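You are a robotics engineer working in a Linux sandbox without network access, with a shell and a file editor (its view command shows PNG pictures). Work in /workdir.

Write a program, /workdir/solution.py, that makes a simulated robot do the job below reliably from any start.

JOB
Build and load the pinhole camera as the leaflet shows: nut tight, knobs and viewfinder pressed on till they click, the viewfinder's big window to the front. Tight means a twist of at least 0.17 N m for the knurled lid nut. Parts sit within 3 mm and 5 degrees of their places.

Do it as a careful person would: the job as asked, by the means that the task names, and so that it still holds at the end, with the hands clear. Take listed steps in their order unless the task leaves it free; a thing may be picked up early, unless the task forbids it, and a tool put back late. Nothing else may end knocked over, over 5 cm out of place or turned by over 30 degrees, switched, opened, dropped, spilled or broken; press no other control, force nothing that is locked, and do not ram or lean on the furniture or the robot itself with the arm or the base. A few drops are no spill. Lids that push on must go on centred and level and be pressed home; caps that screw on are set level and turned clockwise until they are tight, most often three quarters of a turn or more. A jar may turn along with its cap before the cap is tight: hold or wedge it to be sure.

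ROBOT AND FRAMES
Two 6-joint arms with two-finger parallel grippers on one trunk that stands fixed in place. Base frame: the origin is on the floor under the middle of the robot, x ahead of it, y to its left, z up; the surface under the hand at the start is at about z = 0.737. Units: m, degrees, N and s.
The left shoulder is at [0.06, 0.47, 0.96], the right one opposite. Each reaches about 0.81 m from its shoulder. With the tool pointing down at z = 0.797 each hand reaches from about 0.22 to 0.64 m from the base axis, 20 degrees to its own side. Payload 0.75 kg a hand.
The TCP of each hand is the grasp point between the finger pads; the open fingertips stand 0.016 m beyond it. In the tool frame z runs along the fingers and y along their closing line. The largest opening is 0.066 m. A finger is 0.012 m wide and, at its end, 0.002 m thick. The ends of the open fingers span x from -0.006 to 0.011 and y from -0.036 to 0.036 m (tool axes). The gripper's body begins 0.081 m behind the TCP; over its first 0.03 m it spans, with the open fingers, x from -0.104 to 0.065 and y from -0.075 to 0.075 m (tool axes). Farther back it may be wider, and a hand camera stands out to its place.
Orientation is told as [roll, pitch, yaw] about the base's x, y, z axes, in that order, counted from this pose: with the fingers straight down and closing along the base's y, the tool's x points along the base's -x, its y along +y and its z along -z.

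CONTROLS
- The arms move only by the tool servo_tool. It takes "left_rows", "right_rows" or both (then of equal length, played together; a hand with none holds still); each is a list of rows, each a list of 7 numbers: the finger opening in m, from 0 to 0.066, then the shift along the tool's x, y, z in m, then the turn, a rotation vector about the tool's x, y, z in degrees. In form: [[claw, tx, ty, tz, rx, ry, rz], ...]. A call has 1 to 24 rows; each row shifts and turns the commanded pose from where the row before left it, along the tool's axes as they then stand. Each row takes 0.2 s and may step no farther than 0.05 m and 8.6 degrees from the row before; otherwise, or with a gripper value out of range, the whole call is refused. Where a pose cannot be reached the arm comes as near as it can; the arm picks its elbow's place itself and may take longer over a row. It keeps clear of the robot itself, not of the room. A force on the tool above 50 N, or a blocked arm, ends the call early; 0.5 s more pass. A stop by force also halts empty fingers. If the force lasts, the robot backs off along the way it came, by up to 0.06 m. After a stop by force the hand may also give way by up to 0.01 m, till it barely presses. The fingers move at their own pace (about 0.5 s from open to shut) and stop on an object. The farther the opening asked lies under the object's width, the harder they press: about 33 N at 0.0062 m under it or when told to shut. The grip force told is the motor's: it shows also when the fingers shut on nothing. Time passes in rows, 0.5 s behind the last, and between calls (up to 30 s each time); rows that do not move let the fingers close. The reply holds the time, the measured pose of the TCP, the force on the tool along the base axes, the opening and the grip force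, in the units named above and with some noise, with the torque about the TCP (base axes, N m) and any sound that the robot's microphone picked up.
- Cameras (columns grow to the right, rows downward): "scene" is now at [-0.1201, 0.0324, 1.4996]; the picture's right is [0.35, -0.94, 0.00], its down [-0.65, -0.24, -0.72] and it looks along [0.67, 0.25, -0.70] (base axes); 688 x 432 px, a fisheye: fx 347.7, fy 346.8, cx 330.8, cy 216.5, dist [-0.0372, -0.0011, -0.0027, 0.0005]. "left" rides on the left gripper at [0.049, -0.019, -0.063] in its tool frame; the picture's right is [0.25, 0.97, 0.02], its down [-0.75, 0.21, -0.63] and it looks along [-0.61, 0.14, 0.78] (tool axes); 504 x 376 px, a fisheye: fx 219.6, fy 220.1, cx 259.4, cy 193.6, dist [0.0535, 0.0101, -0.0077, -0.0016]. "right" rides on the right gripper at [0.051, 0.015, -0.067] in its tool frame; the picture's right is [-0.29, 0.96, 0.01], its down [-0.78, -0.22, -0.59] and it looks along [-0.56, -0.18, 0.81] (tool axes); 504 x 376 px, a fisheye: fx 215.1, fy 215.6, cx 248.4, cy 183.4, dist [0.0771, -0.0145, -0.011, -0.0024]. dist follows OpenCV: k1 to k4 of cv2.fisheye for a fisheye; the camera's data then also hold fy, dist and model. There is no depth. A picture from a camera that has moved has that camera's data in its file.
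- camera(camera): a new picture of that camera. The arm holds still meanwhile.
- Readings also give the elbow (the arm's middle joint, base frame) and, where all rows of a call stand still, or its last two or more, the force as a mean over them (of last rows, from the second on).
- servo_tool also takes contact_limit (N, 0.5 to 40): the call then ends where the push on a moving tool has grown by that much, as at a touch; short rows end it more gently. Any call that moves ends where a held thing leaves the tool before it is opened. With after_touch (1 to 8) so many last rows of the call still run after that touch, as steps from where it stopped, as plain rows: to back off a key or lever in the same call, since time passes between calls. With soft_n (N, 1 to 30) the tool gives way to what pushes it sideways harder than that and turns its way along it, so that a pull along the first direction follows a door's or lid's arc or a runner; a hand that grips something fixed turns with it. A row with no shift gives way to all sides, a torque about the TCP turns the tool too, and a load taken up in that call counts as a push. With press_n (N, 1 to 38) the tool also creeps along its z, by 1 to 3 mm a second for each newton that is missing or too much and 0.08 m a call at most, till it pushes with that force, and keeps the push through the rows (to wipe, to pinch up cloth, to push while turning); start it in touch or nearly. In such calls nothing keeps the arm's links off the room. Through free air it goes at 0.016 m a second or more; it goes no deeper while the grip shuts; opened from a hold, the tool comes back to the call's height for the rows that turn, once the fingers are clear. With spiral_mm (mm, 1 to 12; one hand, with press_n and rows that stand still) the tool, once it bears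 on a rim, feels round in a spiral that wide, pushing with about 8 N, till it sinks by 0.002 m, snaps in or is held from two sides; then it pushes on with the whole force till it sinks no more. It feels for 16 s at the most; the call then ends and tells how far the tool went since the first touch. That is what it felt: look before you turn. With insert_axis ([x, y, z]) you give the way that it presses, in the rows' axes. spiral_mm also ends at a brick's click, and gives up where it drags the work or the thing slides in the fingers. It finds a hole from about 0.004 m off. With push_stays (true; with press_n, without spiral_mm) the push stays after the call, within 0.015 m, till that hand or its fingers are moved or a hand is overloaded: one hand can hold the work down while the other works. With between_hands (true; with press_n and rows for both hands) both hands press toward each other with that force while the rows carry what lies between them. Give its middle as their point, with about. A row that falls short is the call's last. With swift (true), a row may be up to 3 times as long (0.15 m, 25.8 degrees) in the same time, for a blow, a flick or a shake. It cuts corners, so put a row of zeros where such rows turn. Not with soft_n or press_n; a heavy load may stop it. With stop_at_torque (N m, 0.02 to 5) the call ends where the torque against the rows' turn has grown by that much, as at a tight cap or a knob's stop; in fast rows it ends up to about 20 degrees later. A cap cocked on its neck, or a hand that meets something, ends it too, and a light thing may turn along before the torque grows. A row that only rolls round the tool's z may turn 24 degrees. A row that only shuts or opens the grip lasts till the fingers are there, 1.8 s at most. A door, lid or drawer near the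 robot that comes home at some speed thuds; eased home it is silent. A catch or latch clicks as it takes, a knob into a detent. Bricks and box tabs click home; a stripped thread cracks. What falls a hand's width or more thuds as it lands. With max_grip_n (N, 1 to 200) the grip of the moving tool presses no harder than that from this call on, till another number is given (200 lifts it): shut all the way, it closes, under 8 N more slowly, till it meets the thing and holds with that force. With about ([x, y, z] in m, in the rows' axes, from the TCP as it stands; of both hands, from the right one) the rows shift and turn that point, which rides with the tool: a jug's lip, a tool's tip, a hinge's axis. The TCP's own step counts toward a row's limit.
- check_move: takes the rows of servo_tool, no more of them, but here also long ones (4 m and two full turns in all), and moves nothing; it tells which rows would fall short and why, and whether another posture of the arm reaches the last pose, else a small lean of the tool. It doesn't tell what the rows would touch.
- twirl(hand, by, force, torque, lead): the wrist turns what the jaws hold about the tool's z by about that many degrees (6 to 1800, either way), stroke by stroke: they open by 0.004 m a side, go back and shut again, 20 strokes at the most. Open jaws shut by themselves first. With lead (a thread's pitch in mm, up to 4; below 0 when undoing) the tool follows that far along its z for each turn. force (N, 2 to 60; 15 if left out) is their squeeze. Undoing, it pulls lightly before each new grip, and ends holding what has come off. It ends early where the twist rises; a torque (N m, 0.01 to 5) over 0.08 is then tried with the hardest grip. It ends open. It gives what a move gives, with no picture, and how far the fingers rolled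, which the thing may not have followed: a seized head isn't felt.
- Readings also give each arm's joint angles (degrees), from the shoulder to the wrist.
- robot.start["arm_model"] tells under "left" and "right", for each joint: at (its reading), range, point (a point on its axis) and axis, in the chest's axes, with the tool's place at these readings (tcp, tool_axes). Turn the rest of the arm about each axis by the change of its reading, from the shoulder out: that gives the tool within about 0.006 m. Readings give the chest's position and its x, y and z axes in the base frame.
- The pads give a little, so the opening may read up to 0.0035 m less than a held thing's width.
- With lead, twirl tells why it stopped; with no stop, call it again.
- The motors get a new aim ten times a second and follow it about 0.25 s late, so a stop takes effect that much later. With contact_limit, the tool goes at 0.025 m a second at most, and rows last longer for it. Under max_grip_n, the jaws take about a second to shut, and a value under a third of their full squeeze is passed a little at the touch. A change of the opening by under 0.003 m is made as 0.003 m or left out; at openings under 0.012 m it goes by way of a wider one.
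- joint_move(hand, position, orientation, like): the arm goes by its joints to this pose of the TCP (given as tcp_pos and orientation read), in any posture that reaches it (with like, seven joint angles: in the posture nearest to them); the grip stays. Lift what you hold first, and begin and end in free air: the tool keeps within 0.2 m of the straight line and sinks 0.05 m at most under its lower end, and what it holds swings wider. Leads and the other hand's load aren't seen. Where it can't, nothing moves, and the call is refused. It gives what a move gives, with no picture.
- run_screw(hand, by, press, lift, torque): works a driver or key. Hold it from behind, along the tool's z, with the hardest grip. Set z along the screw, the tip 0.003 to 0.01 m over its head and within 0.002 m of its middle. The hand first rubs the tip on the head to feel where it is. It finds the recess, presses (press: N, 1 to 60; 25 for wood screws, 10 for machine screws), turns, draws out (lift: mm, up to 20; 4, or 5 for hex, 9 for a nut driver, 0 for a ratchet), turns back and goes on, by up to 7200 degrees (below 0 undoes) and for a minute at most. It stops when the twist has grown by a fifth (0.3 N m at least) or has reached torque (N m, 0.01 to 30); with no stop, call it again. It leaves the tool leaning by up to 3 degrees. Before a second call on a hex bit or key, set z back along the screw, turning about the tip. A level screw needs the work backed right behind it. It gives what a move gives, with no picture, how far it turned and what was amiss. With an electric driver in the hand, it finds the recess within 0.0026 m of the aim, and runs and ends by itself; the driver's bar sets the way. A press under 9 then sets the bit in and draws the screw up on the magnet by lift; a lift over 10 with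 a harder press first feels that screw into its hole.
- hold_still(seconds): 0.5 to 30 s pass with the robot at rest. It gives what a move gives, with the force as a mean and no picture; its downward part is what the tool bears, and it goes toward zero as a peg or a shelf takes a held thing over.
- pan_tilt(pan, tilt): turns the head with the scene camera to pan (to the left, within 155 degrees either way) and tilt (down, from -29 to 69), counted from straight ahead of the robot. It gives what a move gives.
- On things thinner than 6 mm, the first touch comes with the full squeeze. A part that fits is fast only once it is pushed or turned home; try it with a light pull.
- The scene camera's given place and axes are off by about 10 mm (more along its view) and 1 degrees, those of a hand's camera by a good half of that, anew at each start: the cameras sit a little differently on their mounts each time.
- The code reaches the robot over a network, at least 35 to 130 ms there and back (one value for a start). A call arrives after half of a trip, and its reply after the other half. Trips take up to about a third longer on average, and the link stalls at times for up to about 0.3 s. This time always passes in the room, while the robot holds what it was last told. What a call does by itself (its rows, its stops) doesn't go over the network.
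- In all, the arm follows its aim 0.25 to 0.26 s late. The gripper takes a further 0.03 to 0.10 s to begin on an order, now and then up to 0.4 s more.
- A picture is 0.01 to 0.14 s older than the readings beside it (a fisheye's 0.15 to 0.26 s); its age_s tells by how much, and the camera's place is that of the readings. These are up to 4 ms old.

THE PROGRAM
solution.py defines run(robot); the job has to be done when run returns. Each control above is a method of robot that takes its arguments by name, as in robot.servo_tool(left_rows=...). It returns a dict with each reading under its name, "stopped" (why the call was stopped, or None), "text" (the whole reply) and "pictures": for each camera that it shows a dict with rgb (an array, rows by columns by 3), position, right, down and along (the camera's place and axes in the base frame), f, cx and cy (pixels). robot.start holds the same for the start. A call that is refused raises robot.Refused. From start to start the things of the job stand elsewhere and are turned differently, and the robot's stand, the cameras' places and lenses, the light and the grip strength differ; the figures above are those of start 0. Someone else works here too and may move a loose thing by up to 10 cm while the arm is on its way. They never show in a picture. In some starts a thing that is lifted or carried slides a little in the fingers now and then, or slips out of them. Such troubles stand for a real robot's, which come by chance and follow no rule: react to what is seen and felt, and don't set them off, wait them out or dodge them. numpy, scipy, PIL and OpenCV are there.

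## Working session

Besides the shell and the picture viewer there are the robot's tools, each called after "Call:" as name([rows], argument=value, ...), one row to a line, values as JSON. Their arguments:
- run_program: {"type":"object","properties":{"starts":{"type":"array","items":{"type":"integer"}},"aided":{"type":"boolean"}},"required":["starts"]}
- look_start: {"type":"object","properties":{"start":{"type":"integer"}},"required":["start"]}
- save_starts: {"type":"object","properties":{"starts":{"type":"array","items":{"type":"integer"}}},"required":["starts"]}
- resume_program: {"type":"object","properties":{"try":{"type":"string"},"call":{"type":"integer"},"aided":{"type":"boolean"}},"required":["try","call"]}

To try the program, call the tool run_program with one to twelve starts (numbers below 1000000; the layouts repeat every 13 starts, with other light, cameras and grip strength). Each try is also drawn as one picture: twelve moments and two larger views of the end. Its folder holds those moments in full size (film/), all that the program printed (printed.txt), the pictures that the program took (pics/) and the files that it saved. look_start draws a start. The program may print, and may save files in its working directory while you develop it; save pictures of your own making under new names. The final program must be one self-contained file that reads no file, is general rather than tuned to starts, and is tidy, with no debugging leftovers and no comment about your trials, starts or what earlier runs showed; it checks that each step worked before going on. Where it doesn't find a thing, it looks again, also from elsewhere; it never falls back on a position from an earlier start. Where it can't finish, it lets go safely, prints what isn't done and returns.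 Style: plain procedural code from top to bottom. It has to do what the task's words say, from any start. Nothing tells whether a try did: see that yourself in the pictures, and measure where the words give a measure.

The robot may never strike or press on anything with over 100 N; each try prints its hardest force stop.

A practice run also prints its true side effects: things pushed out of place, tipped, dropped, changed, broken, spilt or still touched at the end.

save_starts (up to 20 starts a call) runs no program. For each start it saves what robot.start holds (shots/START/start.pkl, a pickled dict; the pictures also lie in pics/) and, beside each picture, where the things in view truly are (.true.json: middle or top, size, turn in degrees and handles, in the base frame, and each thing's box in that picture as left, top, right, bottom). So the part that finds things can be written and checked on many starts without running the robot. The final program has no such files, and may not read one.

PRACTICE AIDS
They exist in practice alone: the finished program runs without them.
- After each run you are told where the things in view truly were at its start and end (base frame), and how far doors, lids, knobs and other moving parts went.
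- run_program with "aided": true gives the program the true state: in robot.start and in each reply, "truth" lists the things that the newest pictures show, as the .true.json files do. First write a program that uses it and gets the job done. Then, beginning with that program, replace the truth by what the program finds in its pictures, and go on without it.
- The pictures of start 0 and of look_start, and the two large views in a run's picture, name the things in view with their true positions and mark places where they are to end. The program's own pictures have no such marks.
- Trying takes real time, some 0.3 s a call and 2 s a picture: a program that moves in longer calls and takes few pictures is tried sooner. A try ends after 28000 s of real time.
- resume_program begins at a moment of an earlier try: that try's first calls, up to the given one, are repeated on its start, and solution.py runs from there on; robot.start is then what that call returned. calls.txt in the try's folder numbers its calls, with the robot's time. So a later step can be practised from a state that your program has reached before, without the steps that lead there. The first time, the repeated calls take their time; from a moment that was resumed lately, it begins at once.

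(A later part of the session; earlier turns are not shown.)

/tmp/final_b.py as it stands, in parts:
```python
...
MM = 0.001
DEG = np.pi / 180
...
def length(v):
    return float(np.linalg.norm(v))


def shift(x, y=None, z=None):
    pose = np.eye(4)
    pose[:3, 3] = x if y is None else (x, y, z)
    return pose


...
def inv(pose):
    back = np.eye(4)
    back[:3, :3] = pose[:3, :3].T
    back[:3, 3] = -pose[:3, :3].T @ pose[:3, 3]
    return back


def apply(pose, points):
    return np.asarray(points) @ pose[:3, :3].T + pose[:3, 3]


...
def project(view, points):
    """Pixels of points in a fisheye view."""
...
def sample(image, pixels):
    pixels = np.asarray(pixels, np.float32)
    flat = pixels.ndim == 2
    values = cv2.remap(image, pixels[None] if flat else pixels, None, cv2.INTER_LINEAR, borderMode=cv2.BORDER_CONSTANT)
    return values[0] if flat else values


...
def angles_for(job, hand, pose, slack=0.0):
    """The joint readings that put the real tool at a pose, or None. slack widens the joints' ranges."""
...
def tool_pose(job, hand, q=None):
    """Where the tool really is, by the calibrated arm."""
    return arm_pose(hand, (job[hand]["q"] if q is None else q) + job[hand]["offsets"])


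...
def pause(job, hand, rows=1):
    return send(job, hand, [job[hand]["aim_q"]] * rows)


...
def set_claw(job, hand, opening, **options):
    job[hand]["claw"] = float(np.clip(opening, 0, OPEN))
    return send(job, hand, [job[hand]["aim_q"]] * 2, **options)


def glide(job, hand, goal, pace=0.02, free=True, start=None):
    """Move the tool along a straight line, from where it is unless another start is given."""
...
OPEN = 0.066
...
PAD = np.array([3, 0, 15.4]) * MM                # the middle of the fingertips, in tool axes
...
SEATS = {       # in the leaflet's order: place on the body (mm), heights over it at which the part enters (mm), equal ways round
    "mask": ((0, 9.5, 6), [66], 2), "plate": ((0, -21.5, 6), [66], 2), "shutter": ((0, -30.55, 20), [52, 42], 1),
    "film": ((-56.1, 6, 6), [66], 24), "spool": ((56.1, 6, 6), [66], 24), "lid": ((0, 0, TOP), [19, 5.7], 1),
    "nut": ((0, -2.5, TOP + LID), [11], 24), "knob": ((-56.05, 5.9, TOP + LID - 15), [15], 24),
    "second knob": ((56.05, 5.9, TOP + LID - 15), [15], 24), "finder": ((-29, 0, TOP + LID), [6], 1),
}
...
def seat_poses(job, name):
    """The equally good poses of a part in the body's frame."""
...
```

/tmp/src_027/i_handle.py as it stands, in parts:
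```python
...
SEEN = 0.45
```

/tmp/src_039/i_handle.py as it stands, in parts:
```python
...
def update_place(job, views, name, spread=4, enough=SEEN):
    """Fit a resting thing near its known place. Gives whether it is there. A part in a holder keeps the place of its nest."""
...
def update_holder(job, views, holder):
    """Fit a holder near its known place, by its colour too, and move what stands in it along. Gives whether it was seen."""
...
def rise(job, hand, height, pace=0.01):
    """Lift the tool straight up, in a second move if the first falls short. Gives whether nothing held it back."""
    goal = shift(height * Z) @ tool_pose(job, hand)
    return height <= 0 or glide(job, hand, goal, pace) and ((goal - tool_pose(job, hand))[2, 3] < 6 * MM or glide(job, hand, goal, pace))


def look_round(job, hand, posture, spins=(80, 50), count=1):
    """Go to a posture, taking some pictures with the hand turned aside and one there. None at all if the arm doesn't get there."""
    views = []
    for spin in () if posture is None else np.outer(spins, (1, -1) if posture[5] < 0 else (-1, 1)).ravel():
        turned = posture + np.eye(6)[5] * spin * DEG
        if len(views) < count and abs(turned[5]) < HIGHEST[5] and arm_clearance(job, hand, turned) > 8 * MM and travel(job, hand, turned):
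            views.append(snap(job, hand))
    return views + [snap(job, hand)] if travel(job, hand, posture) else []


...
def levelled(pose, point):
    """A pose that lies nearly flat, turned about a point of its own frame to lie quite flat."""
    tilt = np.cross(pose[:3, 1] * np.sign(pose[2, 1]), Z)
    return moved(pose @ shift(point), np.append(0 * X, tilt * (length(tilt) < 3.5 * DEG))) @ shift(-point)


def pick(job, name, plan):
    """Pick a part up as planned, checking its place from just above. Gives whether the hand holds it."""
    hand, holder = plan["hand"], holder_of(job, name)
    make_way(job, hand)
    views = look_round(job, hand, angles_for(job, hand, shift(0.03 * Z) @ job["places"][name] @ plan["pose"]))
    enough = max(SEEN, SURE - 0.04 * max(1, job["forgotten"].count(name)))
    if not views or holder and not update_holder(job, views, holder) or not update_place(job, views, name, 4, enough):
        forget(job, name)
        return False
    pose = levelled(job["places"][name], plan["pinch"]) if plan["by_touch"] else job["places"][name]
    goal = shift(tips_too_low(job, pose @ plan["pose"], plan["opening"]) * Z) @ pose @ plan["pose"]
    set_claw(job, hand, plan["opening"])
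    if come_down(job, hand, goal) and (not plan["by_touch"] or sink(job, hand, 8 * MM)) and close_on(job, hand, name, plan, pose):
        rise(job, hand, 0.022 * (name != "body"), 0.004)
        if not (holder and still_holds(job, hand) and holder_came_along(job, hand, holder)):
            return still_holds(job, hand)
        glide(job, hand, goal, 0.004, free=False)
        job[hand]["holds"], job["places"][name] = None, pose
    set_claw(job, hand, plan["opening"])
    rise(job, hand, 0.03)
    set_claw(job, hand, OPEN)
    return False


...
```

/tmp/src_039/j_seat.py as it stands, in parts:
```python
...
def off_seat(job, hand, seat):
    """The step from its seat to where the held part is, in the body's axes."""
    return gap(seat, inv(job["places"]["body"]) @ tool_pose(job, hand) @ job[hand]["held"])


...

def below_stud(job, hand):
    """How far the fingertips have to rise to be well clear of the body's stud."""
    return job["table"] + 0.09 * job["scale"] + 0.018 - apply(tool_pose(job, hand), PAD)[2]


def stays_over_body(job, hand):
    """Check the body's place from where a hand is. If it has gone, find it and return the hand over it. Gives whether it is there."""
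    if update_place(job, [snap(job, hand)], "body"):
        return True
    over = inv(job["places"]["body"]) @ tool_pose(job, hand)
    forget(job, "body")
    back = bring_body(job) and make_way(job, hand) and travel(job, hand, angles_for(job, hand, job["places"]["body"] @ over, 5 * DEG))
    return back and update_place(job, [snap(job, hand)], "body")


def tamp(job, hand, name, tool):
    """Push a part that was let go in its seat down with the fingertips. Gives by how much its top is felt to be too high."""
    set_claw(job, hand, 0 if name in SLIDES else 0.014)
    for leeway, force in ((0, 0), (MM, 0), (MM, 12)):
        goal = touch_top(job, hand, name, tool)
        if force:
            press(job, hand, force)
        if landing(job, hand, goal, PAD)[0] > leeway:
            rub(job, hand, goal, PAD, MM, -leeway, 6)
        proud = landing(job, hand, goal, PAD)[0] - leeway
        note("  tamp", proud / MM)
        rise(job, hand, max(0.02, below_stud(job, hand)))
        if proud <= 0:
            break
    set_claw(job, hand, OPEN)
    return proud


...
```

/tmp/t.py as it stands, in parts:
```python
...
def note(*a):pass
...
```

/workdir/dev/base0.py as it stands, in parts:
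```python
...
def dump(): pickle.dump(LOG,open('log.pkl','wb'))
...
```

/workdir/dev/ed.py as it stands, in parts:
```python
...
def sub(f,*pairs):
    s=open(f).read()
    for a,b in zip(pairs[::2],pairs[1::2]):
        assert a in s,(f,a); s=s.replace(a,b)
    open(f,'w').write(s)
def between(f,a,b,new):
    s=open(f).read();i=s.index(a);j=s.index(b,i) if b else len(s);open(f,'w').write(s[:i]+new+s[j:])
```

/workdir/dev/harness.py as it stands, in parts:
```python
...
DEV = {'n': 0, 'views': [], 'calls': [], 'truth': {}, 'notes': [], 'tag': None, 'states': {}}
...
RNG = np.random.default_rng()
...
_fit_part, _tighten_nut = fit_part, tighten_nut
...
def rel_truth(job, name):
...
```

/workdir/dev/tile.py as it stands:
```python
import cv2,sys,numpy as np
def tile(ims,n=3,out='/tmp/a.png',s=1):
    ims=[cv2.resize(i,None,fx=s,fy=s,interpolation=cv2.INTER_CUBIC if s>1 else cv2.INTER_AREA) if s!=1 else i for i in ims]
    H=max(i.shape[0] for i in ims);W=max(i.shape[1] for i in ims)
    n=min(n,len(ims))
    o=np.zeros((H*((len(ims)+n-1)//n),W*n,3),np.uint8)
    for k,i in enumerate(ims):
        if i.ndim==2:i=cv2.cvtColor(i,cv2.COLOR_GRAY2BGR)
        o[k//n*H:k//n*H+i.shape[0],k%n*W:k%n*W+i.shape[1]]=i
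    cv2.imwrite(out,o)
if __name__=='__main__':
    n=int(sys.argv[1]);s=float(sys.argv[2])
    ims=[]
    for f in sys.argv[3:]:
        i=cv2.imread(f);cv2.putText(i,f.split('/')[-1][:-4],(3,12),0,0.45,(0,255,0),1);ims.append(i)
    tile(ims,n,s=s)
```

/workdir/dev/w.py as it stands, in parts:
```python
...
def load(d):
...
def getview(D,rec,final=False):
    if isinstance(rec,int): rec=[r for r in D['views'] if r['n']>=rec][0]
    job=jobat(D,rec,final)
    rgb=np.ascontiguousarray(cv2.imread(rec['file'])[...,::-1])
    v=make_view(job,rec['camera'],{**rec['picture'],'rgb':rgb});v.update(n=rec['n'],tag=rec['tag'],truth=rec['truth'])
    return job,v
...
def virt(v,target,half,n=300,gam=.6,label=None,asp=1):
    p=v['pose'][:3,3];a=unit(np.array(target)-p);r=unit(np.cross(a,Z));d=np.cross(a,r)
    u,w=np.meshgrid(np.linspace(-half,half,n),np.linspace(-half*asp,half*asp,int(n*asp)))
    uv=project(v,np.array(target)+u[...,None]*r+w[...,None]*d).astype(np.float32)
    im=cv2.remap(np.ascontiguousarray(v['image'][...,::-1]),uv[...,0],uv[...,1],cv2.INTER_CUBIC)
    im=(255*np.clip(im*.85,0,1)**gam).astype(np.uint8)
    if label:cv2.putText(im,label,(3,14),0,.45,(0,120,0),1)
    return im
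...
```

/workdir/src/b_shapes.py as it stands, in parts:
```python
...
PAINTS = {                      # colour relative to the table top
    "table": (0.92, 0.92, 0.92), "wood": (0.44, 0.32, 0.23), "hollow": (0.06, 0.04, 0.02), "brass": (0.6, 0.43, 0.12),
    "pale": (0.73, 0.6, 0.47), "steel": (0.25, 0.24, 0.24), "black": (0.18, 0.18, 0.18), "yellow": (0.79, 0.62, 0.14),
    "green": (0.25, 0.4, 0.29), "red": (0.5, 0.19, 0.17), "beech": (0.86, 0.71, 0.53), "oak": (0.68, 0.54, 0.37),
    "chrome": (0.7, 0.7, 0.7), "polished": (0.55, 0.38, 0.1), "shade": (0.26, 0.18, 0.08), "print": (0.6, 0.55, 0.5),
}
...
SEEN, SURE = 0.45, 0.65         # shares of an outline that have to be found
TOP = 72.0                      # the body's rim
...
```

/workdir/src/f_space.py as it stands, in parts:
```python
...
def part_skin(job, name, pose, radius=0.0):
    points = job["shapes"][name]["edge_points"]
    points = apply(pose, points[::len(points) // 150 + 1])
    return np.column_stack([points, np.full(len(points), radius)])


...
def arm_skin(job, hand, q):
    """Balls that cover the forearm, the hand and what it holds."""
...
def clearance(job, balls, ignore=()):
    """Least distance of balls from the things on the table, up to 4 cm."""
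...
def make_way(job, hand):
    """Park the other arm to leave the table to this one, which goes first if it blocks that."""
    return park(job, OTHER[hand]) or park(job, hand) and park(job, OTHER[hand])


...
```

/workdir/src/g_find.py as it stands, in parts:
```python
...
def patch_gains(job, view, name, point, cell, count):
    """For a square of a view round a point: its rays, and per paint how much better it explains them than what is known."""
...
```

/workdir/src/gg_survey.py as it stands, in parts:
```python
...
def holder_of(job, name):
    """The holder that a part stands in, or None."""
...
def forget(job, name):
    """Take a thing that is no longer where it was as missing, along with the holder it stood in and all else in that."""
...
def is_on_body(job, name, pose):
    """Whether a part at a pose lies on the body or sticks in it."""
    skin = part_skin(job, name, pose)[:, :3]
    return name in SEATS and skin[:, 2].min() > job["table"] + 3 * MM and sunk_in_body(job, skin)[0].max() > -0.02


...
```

View /tmp/a.png

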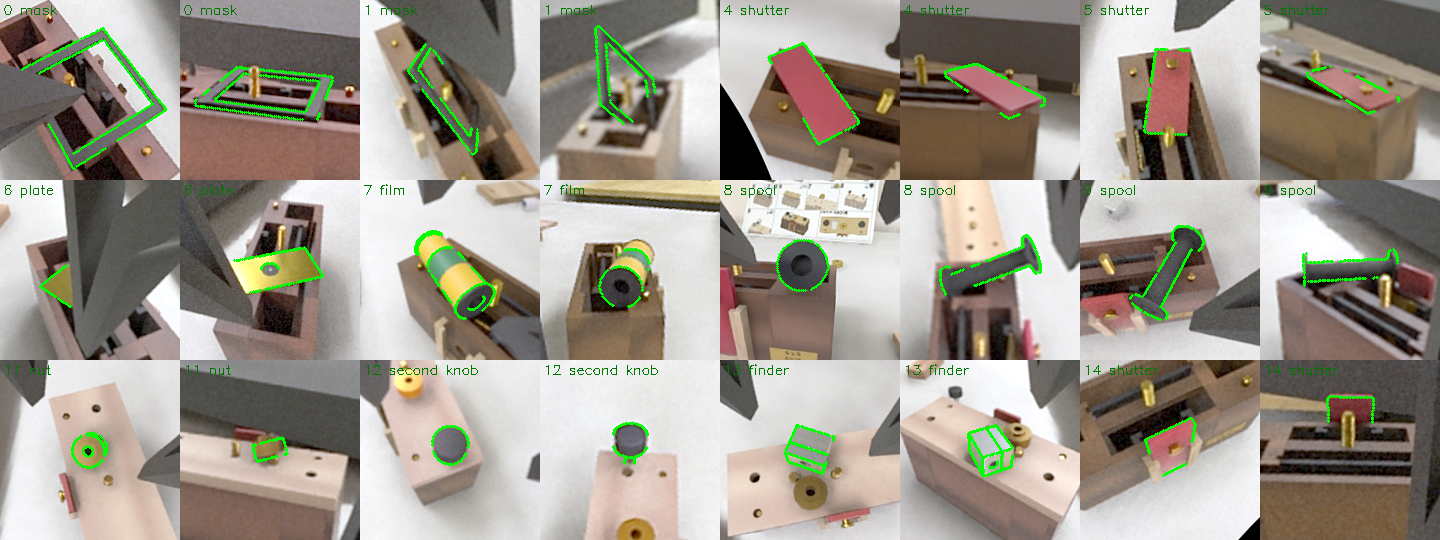

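```bash
cd /workdir && cat > /tmp/e.py <<'E'
exec(open('/workdir/dev/ed.py').read())
between('src/i_handle.py','def pick(','    pose = levelled(','''def is_still_there(job, views, name):
    """Whether some views show a part about where it is believed to be. Its place, and that of what bears it, are updated."""
    holder, pose = holder_of(job, name), job["places"][name]
    if is_on_body(job, name, pose):
        perch = inv(job["places"]["body"]) @ pose
        update_place(job, views, "body")
        job["places"][name] = job["places"]["body"] @ perch
        return update_place(job, views, name, 1.5)
    enough = max(SEEN, SURE - 0.04 * max(1, job["forgotten"].count(name)))
    return (not holder or update_holder(job, views, holder)) and update_place(job, views, name, 4, enough)


def pick(job, name, plan):
    """Pick a part up as planned, checking its place from just above. Gives whether the hand holds it."""
    hand, holder = plan["hand"], holder_of(job, name)
    make_way(job, hand)
    views = look_round(job, hand, angles_for(job, hand, shift(0.03 * Z) @ job["places"][name] @ plan["pose"]))
    if not views or not is_still_there(job, views, name):
        forget(job, name)
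        return False
''')
sub('src/i_handle.py','''        rise(job, hand, 0.022 * (name != "body"), 0.004)
''','''        out_of_body = below_stud(job, part_skin(job, name, pose)[:, 2].min()) * is_on_body(job, name, pose)
        rise(job, hand, max(out_of_body, 0.022 * (name != "body")), 0.004)
''','def look_round(','''def below_stud(job, height):
    """How far something at a height has to rise to be well clear of the body's stud."""
    return job["table"] + 0.09 * job["scale"] + 0.018 - height


def look_round(''')
between('src/j_seat.py','def below_stud','def stays_over_body','''def clearing_lift(job, hand):
    """How far the fingertips have to rise to be well clear of the body."""
    return max(0.02, below_stud(job, apply(tool_pose(job, hand), PAD)[2]))


''')
sub('src/j_seat.py','max(0.02, below_stud(job, hand))','clearing_lift(job, hand)')
E
python3 /tmp/e.py; grep -n "below_stud\|clearing_lift" src/*.py | cut -c1-150; cat src/ii_over.py; cat > dev/inject2.py <<'E'


# drops over the seat: the mask again and again, the others once
OVER = ['mask'] * 3 + [n for n in SEATS if RNG.random() < .6]
INJECT = ['nothing']
MOST_SURVEYS = 3
_sight = sight
def sight(job, hand, point):
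    name = job[hand]['holds']
    if name in OVER and length(off_seat(job, hand, seat_poses(job, name)[0])[:2]) < 0.015:
        step = np.append(RNG.normal(size=2) * RNG.choice([4, 8, 14]) * MM, RNG.uniform(6, 60) * MM)
        glide(job, hand, shift(step[2] * Z) @ tool_pose(job, hand), 0.01)
        q = angles_for(job, hand, shift(step * (1, 1, 0)) @ tool_pose(job, hand), 8 * DEG)
        if q is not None and clearance(job, arm_skin(job, hand, q)) > 2 * MM:
            glide(job, hand, shift(step * (1, 1, 0)) @ tool_pose(job, hand), 0.01)
        set_claw(job, hand, min(OPEN, max(0.014, job[hand]['width'] + 0.012)))
        set_claw(job, hand, 0); pause(job, hand, 2)
        note('INJECTED', name, step / MM); DEV['dropped'].append(name); OVER.remove(name); DEV.update(surveys=0, tries=0)
        return False
    return _sight(job, hand, point)
_search_body = search_body
def search_body(job):
    DEV['tag'] = 'top'
    _search_body(job)
    DEV['tag'] = None
    if DEV['dropped']: note('  DROPPED', DEV['dropped'][-1], rel_truth(job, DEV['dropped'][-1]))
def fit_part(job, name):
    DEV.update(part=name, surveys=0, tries=0)
    return _fit_part(job, name)
E
python3 build.py dev/inject2.py
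```

```text
src/i_handle.py:99:def below_stud(job, height):
src/i_handle.py:169:        out_of_body = below_stud(job, part_skin(job, name, pose)[:, 2].min()) * is_on_body(job, name, pose)
src/j_seat.py:176:def clearing_lift(job, hand):
src/j_seat.py:178:    return max(0.02, below_stud(job, apply(tool_pose(job, hand), PAD)[2]))
src/j_seat.py:202:        rise(job, hand, clearing_lift(job, hand))
src/j_seat.py:217:    let_go(job, hand, clearing_lift(job, hand))
# ---------------------------------------------------------------- passing a part from hand to hand, to turn it over

MEETINGS = [(x, height, side, lean, spin) for x in (0.36, 0.44) for height in (0.2, 0.27) for side in (60, 90, 120)
            for lean in (30, 50, 70, 90) for spin in range(0, 360, 45)]           # poses of the taking hand


def top_grasps(job, hand, name):
    """The grasps from about straight above with which a hand can seat a part, the most upright ones only."""
    for lean in (0, 7.5 * DEG, 15 * DEG):
        takes = [take for take in all_grasps(job, name) if abs(lean_of(take["pose"]) - lean) < 0.1 * DEG]
        takes = [take for take in takes if fits_round(job, hand, name, take) and seating_cost(job, hand, name, take) < np.inf]
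        if takes:
            break
    return takes


def plan_meeting(job, hand, name, grasp, takes):
    """With which of some grasps the other hand can best take over a part so held: cost, the part's pose, that grasp."""
    taker = OTHER[hand]
    giver = carried(grasp["pose"], hand_skin(job, hand, grasp["width"] + 2 * MM))
    takes = [(min(0.012, balls_apart(giver, carried(take["pose"], hand_skin(job, taker, take["width"] + 2 * MM)))), take) for take in takes]
    takes = [(room, take) for room, take in takes if room > 2.5 * MM]
    best = (np.inf, None, None)
    for x, height, side, lean, spin in MEETINGS if takes else ():
        tool = shift(x, 0, job["table"] + height) @ tool_axes(SIDE[taker] * side * DEG, lean * DEG, spin * DEG)
        own = posture_cost(job, taker, tool, 0) + posture_cost(job, taker, tool @ shift(-0.05 * Z), 0)
        for room, take in takes if own < best[0] else ():
            pose = tool @ inv(take["pose"])
            cost = own + 2 * posture_cost(job, hand, pose @ grasp["pose"], 0) + 100 * (0.012 - room)
            if cost < best[0] and hand_room(job, hand, pose @ grasp["pose"], OPEN, name) > 0.02:
                best = (cost, pose, take)
    return best


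def hand_over(job, hand):
    """Pass the held part to the other hand, in a grip that suits its seat. Gives whether that hand has it.

    A shutter whose boss now shows at another place than was thought stays in its hand, to be passed anew; that counts as well."""
    arm, taker, name = job[hand], OTHER[hand], job[hand]["holds"]
    _, pose, take = plan_meeting(job, hand, name, grasp_of(job, hand), top_grasps(job, taker, name))
    if pose is None or not make_way(job, hand) or not travel(job, hand, angles_for(job, hand, pose @ inv(arm["held"]))):
        return False
    relax(job, hand)
    pose = tool_pose(job, hand) @ arm["held"]
    postures = (angles_for(job, taker, pose @ take["pose"] @ shift(-back * Z), 5 * DEG) for back in (0.04, 0.055, 0.07))
    facing = max((q for q in postures if q is not None), key=lambda q: min(0.01, arms_apart(job, taker, q)), default=None)
    views = look_round(job, taker, facing, (250, 165, 80), 4) if name == "shutter" else look_round(job, taker, facing)
    pose = tool_pose(job, hand) @ arm["held"]
    found = views and refit(job, views, name, pose, freedom(pose, (4, 4, 4), (2, 2, 2), job["shapes"][name]["middle"]), 0.7, 20)
    note("  meeting", found and found["share"], found and gap(pose, found["pose"]) / UNITS, arm["q"] / DEG, job[taker]["q"] / DEG)
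    if not found or found["share"] < SEEN or not still_holds(job, hand):
        return False
    if name == "shutter":
        ways = ways_round(job, name, found["pose"])
        evidence = [sum(facing_evidence(job, view, name, way) for view in views) for way in ways] + np.array([0.2, 0, 0, 0.1])
        note("  way round in hand", evidence)
        if evidence.argmax():
            arm["held"] = inv(tool_pose(job, hand)) @ ways[evidence.argmax()]
            return True
    goal = found["pose"] @ take["pose"] @ shift(-MM * Z)
    set_claw(job, taker, take["width"] + 0.022)
    taken = reach_to(job, taker, goal @ shift(-0.018 * Z)) and reach_to(job, taker, goal) and close_on(job, taker, name, take, found["pose"])
    job[taker]["taken_from"] = arm["taken_from"]
    leaving = hand if taken else taker
    job[leaving]["holds"] = None
    set_claw(job, leaving, OPEN)
    glide(job, leaving, tool_pose(job, leaving) @ shift(-0.05 * Z), 0.008)
    return taken
2967 lines
```

Call:
run_program(starts=[0,1,2,4,5,7,8,9], aided=true)

```text
start 0: the program ran to its end; ended at 1436 s after 577 calls; force stops 0; side effects: none; picture: runs/044_start0/film.png
truly, at the start (base frame, m): pinhole camera body middle [0.385, 0.053, 0.786], turned 62.0 degrees; film roll middle [0.633, 0.232, 0.77], turned 52.0 degrees; empty spool middle [0.454, 0.02, 0.77], turned 8.0 degrees; frame mask middle [0.57, 0.324, 0.775], turned 119.0 degrees; pinhole plate middle [0.53, 0.303, 0.775], turned -61.0 degrees; shutter slide middle [0.485, 0.278, 0.778], turned -63.0 degrees; camera lid middle [0.697, -0.274, 0.745], turned -51.0 degrees; knurled lid nut middle [0.667, -0.105, 0.743], turned 87.0 degrees; winding knob middle [0.644, -0.127, 0.752], turned -47.0 degrees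; winding knob middle [0.521, -0.343, 0.752], turned -71.0 degrees; viewfinder middle [0.562, 0.194, 0.748], turned -72.0 degrees; slide holder middle [0.529, 0.302, 0.746], turned -61.0 degrees; knob holder middle [0.569, -0.25, 0.747], turned 91.0 degrees
truly, at the end (base frame, m): pinhole camera body middle [0.326, 0.0, 0.786], turned -75.0 degrees; film roll middle [0.633, 0.232, 0.77], turned 52.0 degrees; empty spool middle [0.454, 0.02, 0.77], turned 8.0 degrees; frame mask middle [0.36, 0.007, 0.818], turned 146.0 degrees; pinhole plate middle [0.53, 0.302, 0.775], turned -61.0 degrees; shutter slide middle [0.486, 0.278, 0.778], turned -63.0 degrees; camera lid middle [0.697, -0.274, 0.745], turned -51.0 degrees; knurled lid nut middle [0.667, -0.105, 0.743], turned 87.0 degrees; winding knob middle [0.644, -0.127, 0.752], turned -47.0 degrees; winding knob middle [0.521, -0.343, 0.752], turned -71.0 degrees; viewfinder middle [0.562, 0.194, 0.748], turned -72.0 degrees; knob holder middle [0.569, -0.25, 0.747], turned 91.0 degrees; camera leaflet middle [0.886, 0.003, 0.861], turned -82.0 degrees
Searching for the parts.
The left hand has lost the mask.
Searching for the mask.
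Searching for the mask.
The right hand has lost the mask.
Searching for the mask.
Searching for the mask.
Searching for the mask.
Searching for the mask.

start 1: the program ran to its end; ended at 1578 s after 633 calls; force stops 0; side effects: none; picture: runs/044_start1/film.png
truly, at the start (base frame, m): pinhole camera body middle [0.374, 0.069, 0.785], turned -111.0 degrees; film roll middle [0.61, 0.034, 0.771], turned -104.0 degrees; empty spool middle [0.424, -0.004, 0.771], turned 93.0 degrees; frame mask middle [0.632, 0.28, 0.776], turned 83.0 degrees; pinhole plate middle [0.586, 0.286, 0.776], turned -97.0 degrees; shutter slide middle [0.542, 0.292, 0.778], turned -98.0 degrees; camera lid middle [0.652, -0.403, 0.747], turned -11.0 degrees; winding knob middle [0.577, -0.236, 0.758], turned 46.0 degrees; winding knob middle [0.569, -0.28, 0.758], turned 76.0 degrees; viewfinder middle [0.578, 0.203, 0.75], turned -105.0 degrees; slide holder middle [0.588, 0.286, 0.748], turned -97.0 degrees; knob holder middle [0.573, -0.258, 0.749], turned -100.0 degrees
truly, at the end (base frame, m): pinhole camera body middle [0.323, -0.002, 0.785], turned -74.0 degrees; film roll middle [0.61, 0.034, 0.771], turned -104.0 degrees; empty spool middle [0.481, -0.009, 0.751], turned 115.0 degrees; frame mask middle [0.335, 0.001, 0.778], turned -74.0 degrees; pinhole plate middle [0.591, 0.285, 0.776], turned -97.0 degrees; shutter slide middle [0.546, 0.29, 0.778], turned -98.0 degrees; camera lid middle [0.652, -0.403, 0.747], turned -11.0 degrees; knurled lid nut middle [0.498, -0.026, 0.746], turned 40.0 degrees; winding knob middle [0.577, -0.236, 0.758], turned 46.0 degrees; winding knob middle [0.569, -0.28, 0.758], turned 76.0 degrees; viewfinder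 middle [0.578, 0.203, 0.75], turned -105.0 degrees; knob holder middle [0.573, -0.258, 0.749], turned -100.0 degrees; slide holder middle [0.593, 0.285, 0.748], turned -97.0 degrees
Searching for the parts.
The left hand has lost the mask.
Searching for the mask.
The right hand has lost the mask.
Searching for the mask.
The right hand has lost the mask.
Searching for the mask.
Searching for the mask.
Searching for the mask.
Searching for the mask.

start 2: the program ran to its end; ended at 1396 s after 541 calls; force stops 0; side effects: none; picture: runs/044_start2/film.png
truly, at the start (base frame, m): pinhole camera body middle [0.434, -0.195, 0.797], turned -56.0 degrees; film roll middle [0.557, 0.422, 0.782], turned -116.0 degrees; empty spool middle [0.488, 0.138, 0.782], turned 10.0 degrees; frame mask middle [0.472, 0.257, 0.787], turned 89.0 degrees; pinhole plate middle [0.424, 0.257, 0.787], turned -91.0 degrees; shutter slide middle [0.376, 0.258, 0.789], turned -91.0 degrees; camera lid middle [0.661, -0.184, 0.756], turned -74.0 degrees; knurled lid nut middle [0.581, -0.075, 0.755], turned -113.0 degrees; winding knob middle [0.402, -0.042, 0.764], turned 165.0 degrees; winding knob middle [0.563, -0.215, 0.768], turned -94.0 degrees; viewfinder middle [0.554, 0.18, 0.76], turned 40.0 degrees; knob holder middle [0.557, -0.192, 0.758], turned -75.0 degrees; slide holder middle [0.426, 0.257, 0.757], turned -91.0 degrees
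truly, at the end (base frame, m): pinhole camera body middle [0.331, 0.001, 0.797], turned -74.0 degrees; film roll middle [0.557, 0.422, 0.782], turned -116.0 degrees; empty spool middle [0.488, 0.138, 0.782], turned 10.0 degrees; frame mask middle [0.342, 0.005, 0.841], turned 112.0 degrees; pinhole plate middle [0.424, 0.257, 0.787], turned -91.0 degrees; shutter slide middle [0.376, 0.258, 0.789], turned -91.0 degrees; camera lid middle [0.661, -0.184, 0.756], turned -74.0 degrees; knurled lid nut middle [0.581, -0.075, 0.755], turned -113.0 degrees; winding knob middle [0.337, -0.258, 0.764], turned 98.0 degrees; viewfinder middle [0.554, 0.18, 0.76], turned 40.0 degrees; knob holder middle [0.557, -0.192, 0.758], turned -75.0 degrees; slide holder middle [0.426, 0.257, 0.757], turned -91.0 degrees; camera leaflet middle [0.825, 0.029, 0.881], turned -66.0 degrees
Searching for the parts.
The left hand has lost the mask.
Searching for the mask.
Searching for the mask.
Searching for the mask.
Searching for the mask.

start 4: the program ran to its end; ended at 1700 s after 724 calls; force stops 0; side effects: none; picture: runs/044_start4/film.png
truly, at the start (base frame, m): pinhole camera body middle [0.552, 0.106, 0.792], turned -47.0 degrees; film roll middle [0.471, -0.213, 0.776], turned -53.0 degrees; empty spool middle [0.405, -0.029, 0.776], turned -118.0 degrees; frame mask middle [0.605, 0.432, 0.782], turned 113.0 degrees; pinhole plate middle [0.563, 0.414, 0.782], turned -67.0 degrees; shutter slide middle [0.523, 0.398, 0.784], turned 113.0 degrees; camera lid middle [0.329, 0.08, 0.751], turned -117.0 degrees; knurled lid nut middle [0.579, -0.029, 0.75], turned -20.0 degrees; winding knob middle [0.497, -0.149, 0.758], turned -138.0 degrees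; winding knob middle [0.444, -0.16, 0.763], turned -132.0 degrees; viewfinder middle [0.459, 0.237, 0.755], turned 22.0 degrees; knob holder middle [0.442, -0.137, 0.753], turned -85.0 degrees; slide holder middle [0.562, 0.414, 0.752], turned -67.0 degrees
truly, at the end (base frame, m): pinhole camera body middle [0.322, -0.006, 0.792], turned -75.0 degrees; film roll middle [0.471, -0.213, 0.776], turned -53.0 degrees; empty spool middle [0.397, -0.037, 0.776], turned -119.0 degrees; frame mask middle [0.336, -0.003, 0.784], turned 105.0 degrees; pinhole plate middle [0.299, -0.147, 0.744], turned 93.0 degrees; shutter slide middle [0.523, 0.398, 0.784], turned 113.0 degrees; camera lid middle [0.385, 0.186, 0.751], turned -86.0 degrees; winding knob middle [0.497, -0.149, 0.758], turned -138.0 degrees; winding knob middle [0.444, -0.16, 0.763], turned -132.0 degrees; viewfinder middle [0.459, 0.237, 0.755], turned 22.0 degrees; knob holder middle [0.442, -0.137, 0.753], turned -85.0 degrees
Searching for the parts.
Searching for the lid.
The left hand has lost the mask.
Searching for the mask.
The right hand has lost the mask.
Searching for the mask.
The right hand has lost the mask.
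Searching for the mask.
The right hand has lost the mask.
Searching for the mask.
The left hand has lost the plate.
Searching for the plate.
Searching for the plate.
Searching for the plate.
Searching for the plate.

start 5: the program ran to its end; ended at 1527 s after 571 calls; force stops 0; side effects: none; picture: runs/044_start5/film.png
truly, at the start (base frame, m): pinhole camera body middle [0.56, 0.027, 0.785], turned -1.0 degrees; film roll middle [0.657, 0.125, 0.771], turned 71.0 degrees; empty spool middle [0.416, 0.112, 0.771], turned -15.0 degrees; frame mask middle [0.572, 0.314, 0.776], turned -120.0 degrees; pinhole plate middle [0.536, 0.335, 0.776], turned -120.0 degrees; shutter slide middle [0.5, 0.356, 0.778], turned 60.0 degrees; camera lid middle [0.6, -0.241, 0.748], turned -105.0 degrees; knurled lid nut middle [0.548, -0.058, 0.747], turned 126.0 degrees; winding knob middle [0.468, -0.189, 0.758], turned 21.0 degrees; winding knob middle [0.485, -0.228, 0.758], turned -78.0 degrees; viewfinder middle [0.542, 0.122, 0.751], turned 15.0 degrees; knob holder middle [0.476, -0.209, 0.75], turned -67.0 degrees; slide holder middle [0.535, 0.336, 0.749], turned -120.0 degrees
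truly, at the end (base frame, m): pinhole camera body middle [0.324, 0.0, 0.785], turned -75.0 degrees; film roll middle [0.657, 0.125, 0.771], turned 71.0 degrees; empty spool middle [0.416, 0.112, 0.771], turned -15.0 degrees; frame mask middle [0.344, 0.008, 0.778], turned 105.0 degrees; pinhole plate middle [0.536, 0.335, 0.776], turned -120.0 degrees; shutter slide middle [0.5, 0.356, 0.778], turned 60.0 degrees; camera lid middle [0.6, -0.241, 0.748], turned -105.0 degrees; knurled lid nut middle [0.548, -0.058, 0.747], turned 126.0 degrees; viewfinder middle [0.542, 0.122, 0.751], turned 15.0 degrees; knob holder middle [0.476, -0.209, 0.75], turned -67.0 degrees
Searching for the parts.
The left hand has lost the mask.
Searching for the mask.
The right hand has lost the mask.
Searching for the mask.
Searching for the mask.
Searching for the mask.
Searching for the mask.

start 7: the program ran to its end; ended at 2125 s after 798 calls; force stops 0; side effects: none; picture: runs/044_start7/film.png
truly, at the start (base frame, m): pinhole camera body middle [0.572, 0.003, 0.791], turned -166.0 degrees; film roll middle [0.487, -0.278, 0.775], turned 73.0 degrees; empty spool middle [0.665, 0.129, 0.775], turned -80.0 degrees; frame mask middle [0.546, 0.324, 0.781], turned 91.0 degrees; pinhole plate middle [0.498, 0.323, 0.781], turned -89.0 degrees; shutter slide middle [0.449, 0.322, 0.783], turned -89.0 degrees; camera lid middle [0.384, -0.082, 0.75], turned -163.0 degrees; knurled lid nut middle [0.56, -0.112, 0.749], turned -178.0 degrees; winding knob middle [0.55, -0.193, 0.762], turned 73.0 degrees; winding knob middle [0.561, -0.239, 0.762], turned 167.0 degrees; viewfinder middle [0.483, 0.234, 0.754], turned 164.0 degrees; slide holder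 middle [0.499, 0.323, 0.751], turned -89.0 degrees; knob holder middle [0.556, -0.216, 0.752], turned -76.0 degrees
truly, at the end (base frame, m): pinhole camera body middle [0.321, 0.002, 0.791], turned -75.0 degrees; film roll middle [0.487, -0.278, 0.775], turned 73.0 degrees; empty spool middle [0.665, 0.129, 0.775], turned -80.0 degrees; frame mask middle [0.331, 0.042, 0.789], turned -110.0 degrees; pinhole plate middle [0.498, 0.323, 0.781], turned -89.0 degrees; shutter slide middle [0.45, 0.322, 0.783], turned -89.0 degrees; camera lid middle [0.384, -0.198, 0.75], turned -133.0 degrees; knurled lid nut middle [0.56, -0.112, 0.749], turned -178.0 degrees; winding knob middle [0.55, -0.193, 0.762], turned 73.0 degrees; winding knob middle [0.561, -0.239, 0.762], turned 167.0 degrees; viewfinder middle [0.483, 0.234, 0.754], turned 164.0 degrees; knob holder middle [0.556, -0.216, 0.752], turned -76.0 degrees; slide holder middle [0.5, 0.323, 0.751], turned -89.0 degrees
Searching for the parts.
The left hand has lost the mask.
Searching for the mask.
The right hand has lost the mask.
Searching for the mask.
The right hand has lost the mask.
Searching for the mask.
The right hand has lost the mask.
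Searching for the mask.
Searching for the mask.
Searching for the mask.
Searching for the mask.

start 8: the program ran to its end; ended at 1468 s after 534 calls; force stops 0; side effects: none; picture: runs/044_start8/film.png
truly, at the start (base frame, m): pinhole camera body middle [0.595, 0.101, 0.776], turned -89.0 degrees; film roll middle [0.563, 0.274, 0.762], turned 139.0 degrees; empty spool middle [0.529, 0.353, 0.762], turned -170.0 degrees; frame mask middle [0.474, 0.384, 0.767], turned 82.0 degrees; pinhole plate middle [0.429, 0.39, 0.767], turned -98.0 degrees; shutter slide middle [0.385, 0.396, 0.769], turned -98.0 degrees; camera lid middle [0.556, -0.261, 0.738], turned -21.0 degrees; knurled lid nut middle [0.455, 0.027, 0.737], turned -101.0 degrees; winding knob middle [0.595, -0.115, 0.745], turned 1.0 degrees; winding knob middle [0.401, -0.204, 0.749], turned -11.0 degrees; viewfinder middle [0.657, 0.237, 0.741], turned 150.0 degrees; knob holder middle [0.41, -0.184, 0.74], turned -114.0 degrees; slide holder middle [0.43, 0.39, 0.739], turned -98.0 degrees
truly, at the end (base frame, m): pinhole camera body middle [0.328, -0.004, 0.776], turned -74.0 degrees; film roll middle [0.563, 0.274, 0.762], turned 139.0 degrees; empty spool middle [0.529, 0.353, 0.762], turned -170.0 degrees; frame mask middle [0.342, -0.001, 0.769], turned 106.0 degrees; pinhole plate middle [0.429, 0.39, 0.767], turned -98.0 degrees; shutter slide middle [0.385, 0.396, 0.769], turned -98.0 degrees; camera lid middle [0.556, -0.261, 0.738], turned -21.0 degrees; knurled lid nut middle [0.455, 0.027, 0.737], turned -101.0 degrees; winding knob middle [0.595, -0.115, 0.745], turned 1.0 degrees; winding knob middle [0.401, -0.204, 0.749], turned -11.0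 degrees; viewfinder middle [0.657, 0.237, 0.741], turned 150.0 degrees; knob holder middle [0.41, -0.184, 0.74], turned -114.0 degrees; slide holder middle [0.431, 0.39, 0.739], turned -98.0 degrees
Searching for the parts.
The left hand has lost the mask.
Searching for the mask.
The right hand has lost the mask.
Searching for the mask.
Searching for the mask.
Searching for the mask.
Searching for the mask.

start 9: the program ran to its end; ended at 1334 s after 505 calls; force stops 0; side effects: none; picture: runs/044_start9/film.png
truly, at the start (base frame, m): pinhole camera body middle [0.577, 0.067, 0.792], turned -20.0 degrees; film roll middle [0.645, 0.188, 0.777], turned -105.0 degrees; empty spool middle [0.568, -0.254, 0.777], turned -175.0 degrees; frame mask middle [0.614, 0.342, 0.782], turned 91.0 degrees; pinhole plate middle [0.572, 0.341, 0.782], turned -89.0 degrees; shutter slide middle [0.526, 0.341, 0.784], turned -89.0 degrees; camera lid middle [0.679, -0.237, 0.754], turned 113.0 degrees; knurled lid nut middle [0.528, -0.158, 0.753], turned -16.0 degrees; winding knob middle [0.448, -0.196, 0.765], turned 169.0 degrees; winding knob middle [0.436, -0.237, 0.765], turned 30.0 degrees; viewfinder middle [0.454, 0.042, 0.758], turned 73.0 degrees; knob holder middle [0.442, -0.217, 0.756], turned -107.0 degrees
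truly, at the end (base frame, m): pinhole camera body middle [0.321, -0.006, 0.792], turned -76.0 degrees; film roll middle [0.645, 0.188, 0.777], turned -105.0 degrees; empty spool middle [0.568, -0.254, 0.777], turned -175.0 degrees; frame mask middle [0.351, 0.004, 0.822], turned 61.0 degrees; pinhole plate middle [0.572, 0.341, 0.782], turned -90.0 degrees; shutter slide middle [0.526, 0.341, 0.784], turned -90.0 degrees; camera lid middle [0.679, -0.237, 0.754], turned 113.0 degrees; knurled lid nut middle [0.528, -0.158, 0.753], turned -16.0 degrees; winding knob middle [0.448, -0.196, 0.765], turned 169.0 degrees; winding knob middle [0.436, -0.237, 0.765], turned 30.0 degrees; viewfinder middle [0.454, 0.042, 0.758], turned 73.0 degrees; knob holder middle [0.442, -0.217, 0.756], turned -107.0 degrees
Searching for the parts.
The left hand has lost the mask.
Searching for the mask.
Searching for the mask.
Searching for the mask.
Searching for the mask.
```

```bash
cd /workdir; ./s 044 | sed 's/WRONG [a-z ]* [0-9]* mm -\?[0-9]* deg//g; s/\[ *\]//g; s/|.*//; /^The\|^Sear/d' | cut -c1-420; for s in 0 1 2 4 5 7 8 9; do echo -n "$s: "; grep -E "on body|DROPPED" runs/044_start$s/notes.txt | sed -E 's/ +/ /g; s/DROPPED [a-z]* TRUE off//; s/\.[0-9]+ / /g; s/on body//' | awk '{k=$0; sub(/^[0-9]+/,"",k); if(!(k in s)||k~/None|mask/) printf "%s;",$0; s[k]=1}'; echo; done; cat > dev/dropped.py <<'E'
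exec(open('/workdir/dev/w.py').read())
ims=[]
for d in sorted(glob.glob('/workdir/runs/%s_start*'%sys.argv[1]),key=lambda d:int(d.split('start')[-1])):
    D=load(d);rs=[r for r in D['views'] if r['tag']=='top'][-4:]
    for r in rs[::3]:
        job,v=getview(D,r);ims.append(virt(v,apply(job['places']['body'],np.array([0,0,TOP])*MM),.085,330,label=d.split('start')[-1]+' %d '%r['n'],asp=.65))
tile(ims,4)
E
python3 dev/dropped.py 044
```

```text
0: survey@89 move:to@89 fs drop@165 survey@213 f forget:mask@218 survey@295 fs drop@322 survey@406[mask]  survey@443 f forget:mask@448 survey@528[mask]  survey@577 END@577 
1: survey@78 move:to@78 fs drop@161 survey@197 fs 213LEFT STRAINED:right@214 LOST:mask@214 survey@243 fs meeting:0.843@263 s drop@292 survey@376[mask]  survey@459[mask]  survey@544[mask]  survey@633[mask]  END@633 
2: survey@81 move:second@81 move:to@100 move:to@154 fs drop@228 survey@306[mask]  survey@386[mask]  survey@462[mask]  survey@541[mask]  END@541 
4: survey@79 move:lid@79 forget:lid@84 survey@105 move:lid@105 move:to@122 fs drop@199 survey@227 fs meeting:0.921@250 s drop@267 survey@307 fs meeting:0.921@330 s 347{'heard': 'thud, thud'} drop@349 survey@377 fs meeting:0.924@398 s drop@419 survey@496 fse MASK@558!![0, 1, 0] y-180 t180 fs drop@580 survey@612 f rake:plate@612 forget:plate@622 survey@647 f rake:plate@647 forget:plate@658 survey@683 f rake:plate@683 S
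5: survey@77 move:to@77 fs drop@162 survey@245 fs 265{'heard': 'thud'} drop@267 survey@344[mask] survey@421[mask] survey@498[mask] survey@571[mask] END@571 
7: survey@109 move:lid@109 move:to@131 fs drop@216 survey@291 fs drop@312 survey@387 fs drop@409 survey@484 fs drop@504 survey@579[mask]  survey@651[mask]  survey@726[mask]  survey@798[mask]  END@798 
8: survey@86 move:to@86 fs drop@162 survey@202 fs meeting:0.91@220 s drop@240 survey@323[mask]  survey@392[mask]  survey@464[mask]  survey@534[mask]  END@534 
9: survey@104 move:to@104 fs drop@184 survey@269[mask]  survey@349[mask]  survey@424[mask]  survey@505[mask]  END@505 
0: 295  4 ('mask', 0.87, 280, -0.6);295  [ -0 -16 48.94] yaw -154 tilt 51;406  4 None;406  [ 2 20 39.94] yaw -139 tilt 109;528  4 None;
1: 376  4 None;376  [ 0 -1 0.48] yaw 0 tilt 180;459  4 None;544  4 None;633  4 None;
2: 306  4 None;306  [-0 -2 51.95] yaw -174 tilt 38;386  4 None;462  4 None;541  4 None;
4: 496  4 ('mask', 0.87, 353, -0.6);496  [ -0 -15 49.96] yaw 155 tilt 129;
5: 245  4 ('mask', 0.81, 246, -0.8);245  [-0 -3 47.23] yaw -180 tilt 36;344  4 None;344  [-2 8 0.23] yaw -180 tilt 1;421  4 None;498  4 None;571  4 None;
7: 291  4 ('mask', 0.8, 382, -0.8);291  [-0 -4 52.03] yaw 179 tilt 40;387  4 ('mask', 0.84, 316, -0.6);387  [ -0. -10 49.03] yaw 151 tilt 129;484  4 ('mask', 0.74, 284, 0.7);484  [-0 -5 49.03] yaw -162 tilt 134;579  4 None;579  [-36 5 6.03] yaw -35 tilt 95;651  4 None;726  4 None;798  4 None;
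8: 323  4 None;323  [0 0 0.45] yaw -180 tilt 0;392  4 None;464  4 None;534  4 None;
9: 269  4 None;269  [-2 18 37.24] yaw 137 tilt 72;349  4 None;424  4 None;505  4 None;
```

View /tmp/a.png

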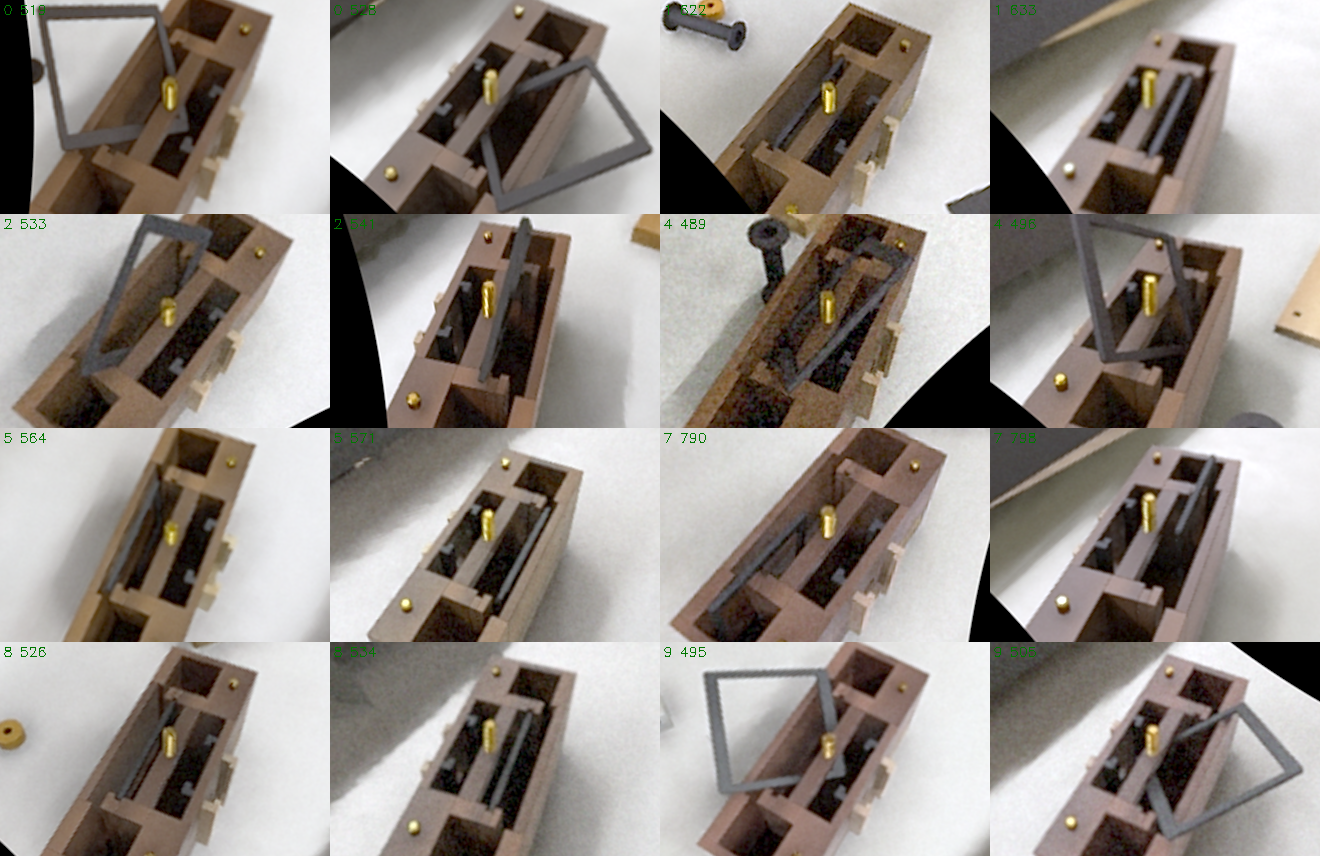

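```bash
cd /workdir && cat >> dev/onbody.py <<'E'
TOPS=[('044_0',406),('044_0',528),('044_1',376),('044_1',459),('044_2',306),('044_2',386),('044_5',344),('044_5',421),('044_7',579),('044_7',651),('044_8',323),('044_8',392),('044_9',269),('044_9',349),('044_4',496),('044_7',484)]
_case=case
def case(k):
    if k<20: return _case(k)
    f='/tmp/case%d.pkl'%k;run,n,name=(TOPS[k-20]+('mask',))[:3]
    if not os.path.exists(f):
        D=load(run);rs=[r for r in D['views'] if r['tag']=='top' and r['n']<=n][-4:]
        pickle.dump((rs[0],[getview(D,r)[1] for r in rs],name),open(f,'wb'))
    return _case(k)
E
cat > /tmp/g.py <<'E'
exec(open('/workdir/dev/onbody.py').read())
def one(k,i):
    job,views,name=case(k);B=job['places']['body'];p=apply(B,(TOP+8)*MM*Z);v=views[i]
    g=patch_gains(job,v,name,p,.06/100,100)
    a=g[1][list(PAINTS).index({'mask':'black','plate':'brass'}[name])]/(.06/100)**2;im=(255*np.clip(sample(v['image'],project(v,v['pose'][:3,3]+g[0]))[...,::-1]*1.5,0,1)**.6).astype(np.uint8)
    h=np.dstack([np.clip(-a,0,1),np.clip(a*1.5,0,1),np.clip(a*1.5,0,1)])*255
    im=np.hstack([im,h.astype(np.uint8)]).copy();cv2.putText(im,'%d %s %d'%(k,name,len(views)),(3,14),0,.5,(0,160,0),1);return im
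tile([one(k,i) for k in(22,24,28,30,34,15) for i in(0,3)],4,s=.9)
for k in (22,23,30,31,20,24,26,28,32,34,3,15,16,17):
    job,views,name=case(k);out=[]
    for nm in('mask','plate'):
        s=SEATS[nm][0];w={'mask':28,'plate':11}[nm]
        t=[]
        for v in views:
            im=cv2.GaussianBlur(v['image'],(0,0),.8)
            t.append([np.median(sample(im,project(v,apply(job['places']['body'],np.array([(x,s[1]+dy,70) for x in np.linspace(-w,w,25)])*MM*job['scale']))),0) for dy in(0,4)])
        out.append('%s %s'%(nm,np.round(np.median(t,0).ravel()*100).astype(int)))
    print(k,*out)
E
python3 /tmp/g.py
```

```text
22 mask [23 21 24 10  7  4] plate [10  6  3  4  2  1]
23 mask [22 21 23 10  7  4] plate [11  7  4  5  3  2]
30 mask [19 19 19  9  7  5] plate [10  8  6  6  4  3]
31 mask [19 19 19  7  5  4] plate [12  8  5  3  2  2]
20 mask [9 6 4 9 6 4] plate [8 4 3 3 2 1]
24 mask [4 2 2 7 4 3] plate [13  9  6  4  3  2]
26 mask [7 4 2 8 4 2] plate [12  8  4  5  3  2]
28 mask [14 10  8 10  9  7] plate [13 10  8  6  5  4]
32 mask [10  7  6 10  6  5] plate [13  9  8  7  5  4]
34 mask [8 6 4 8 5 3] plate [8 5 4 7 5 4]
3 mask [5 3 2 6 3 2] plate [11  8  5  6  4  2]
15 mask [8 5 3 6 4 3] plate [20 14  9 11  6  4]
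16 mask [24 20 22 14  9  4] plate [21 17 15 26 22 14]
17 mask [19 17 17  7  4  3] plate [16 11  7 12  7  4]
```

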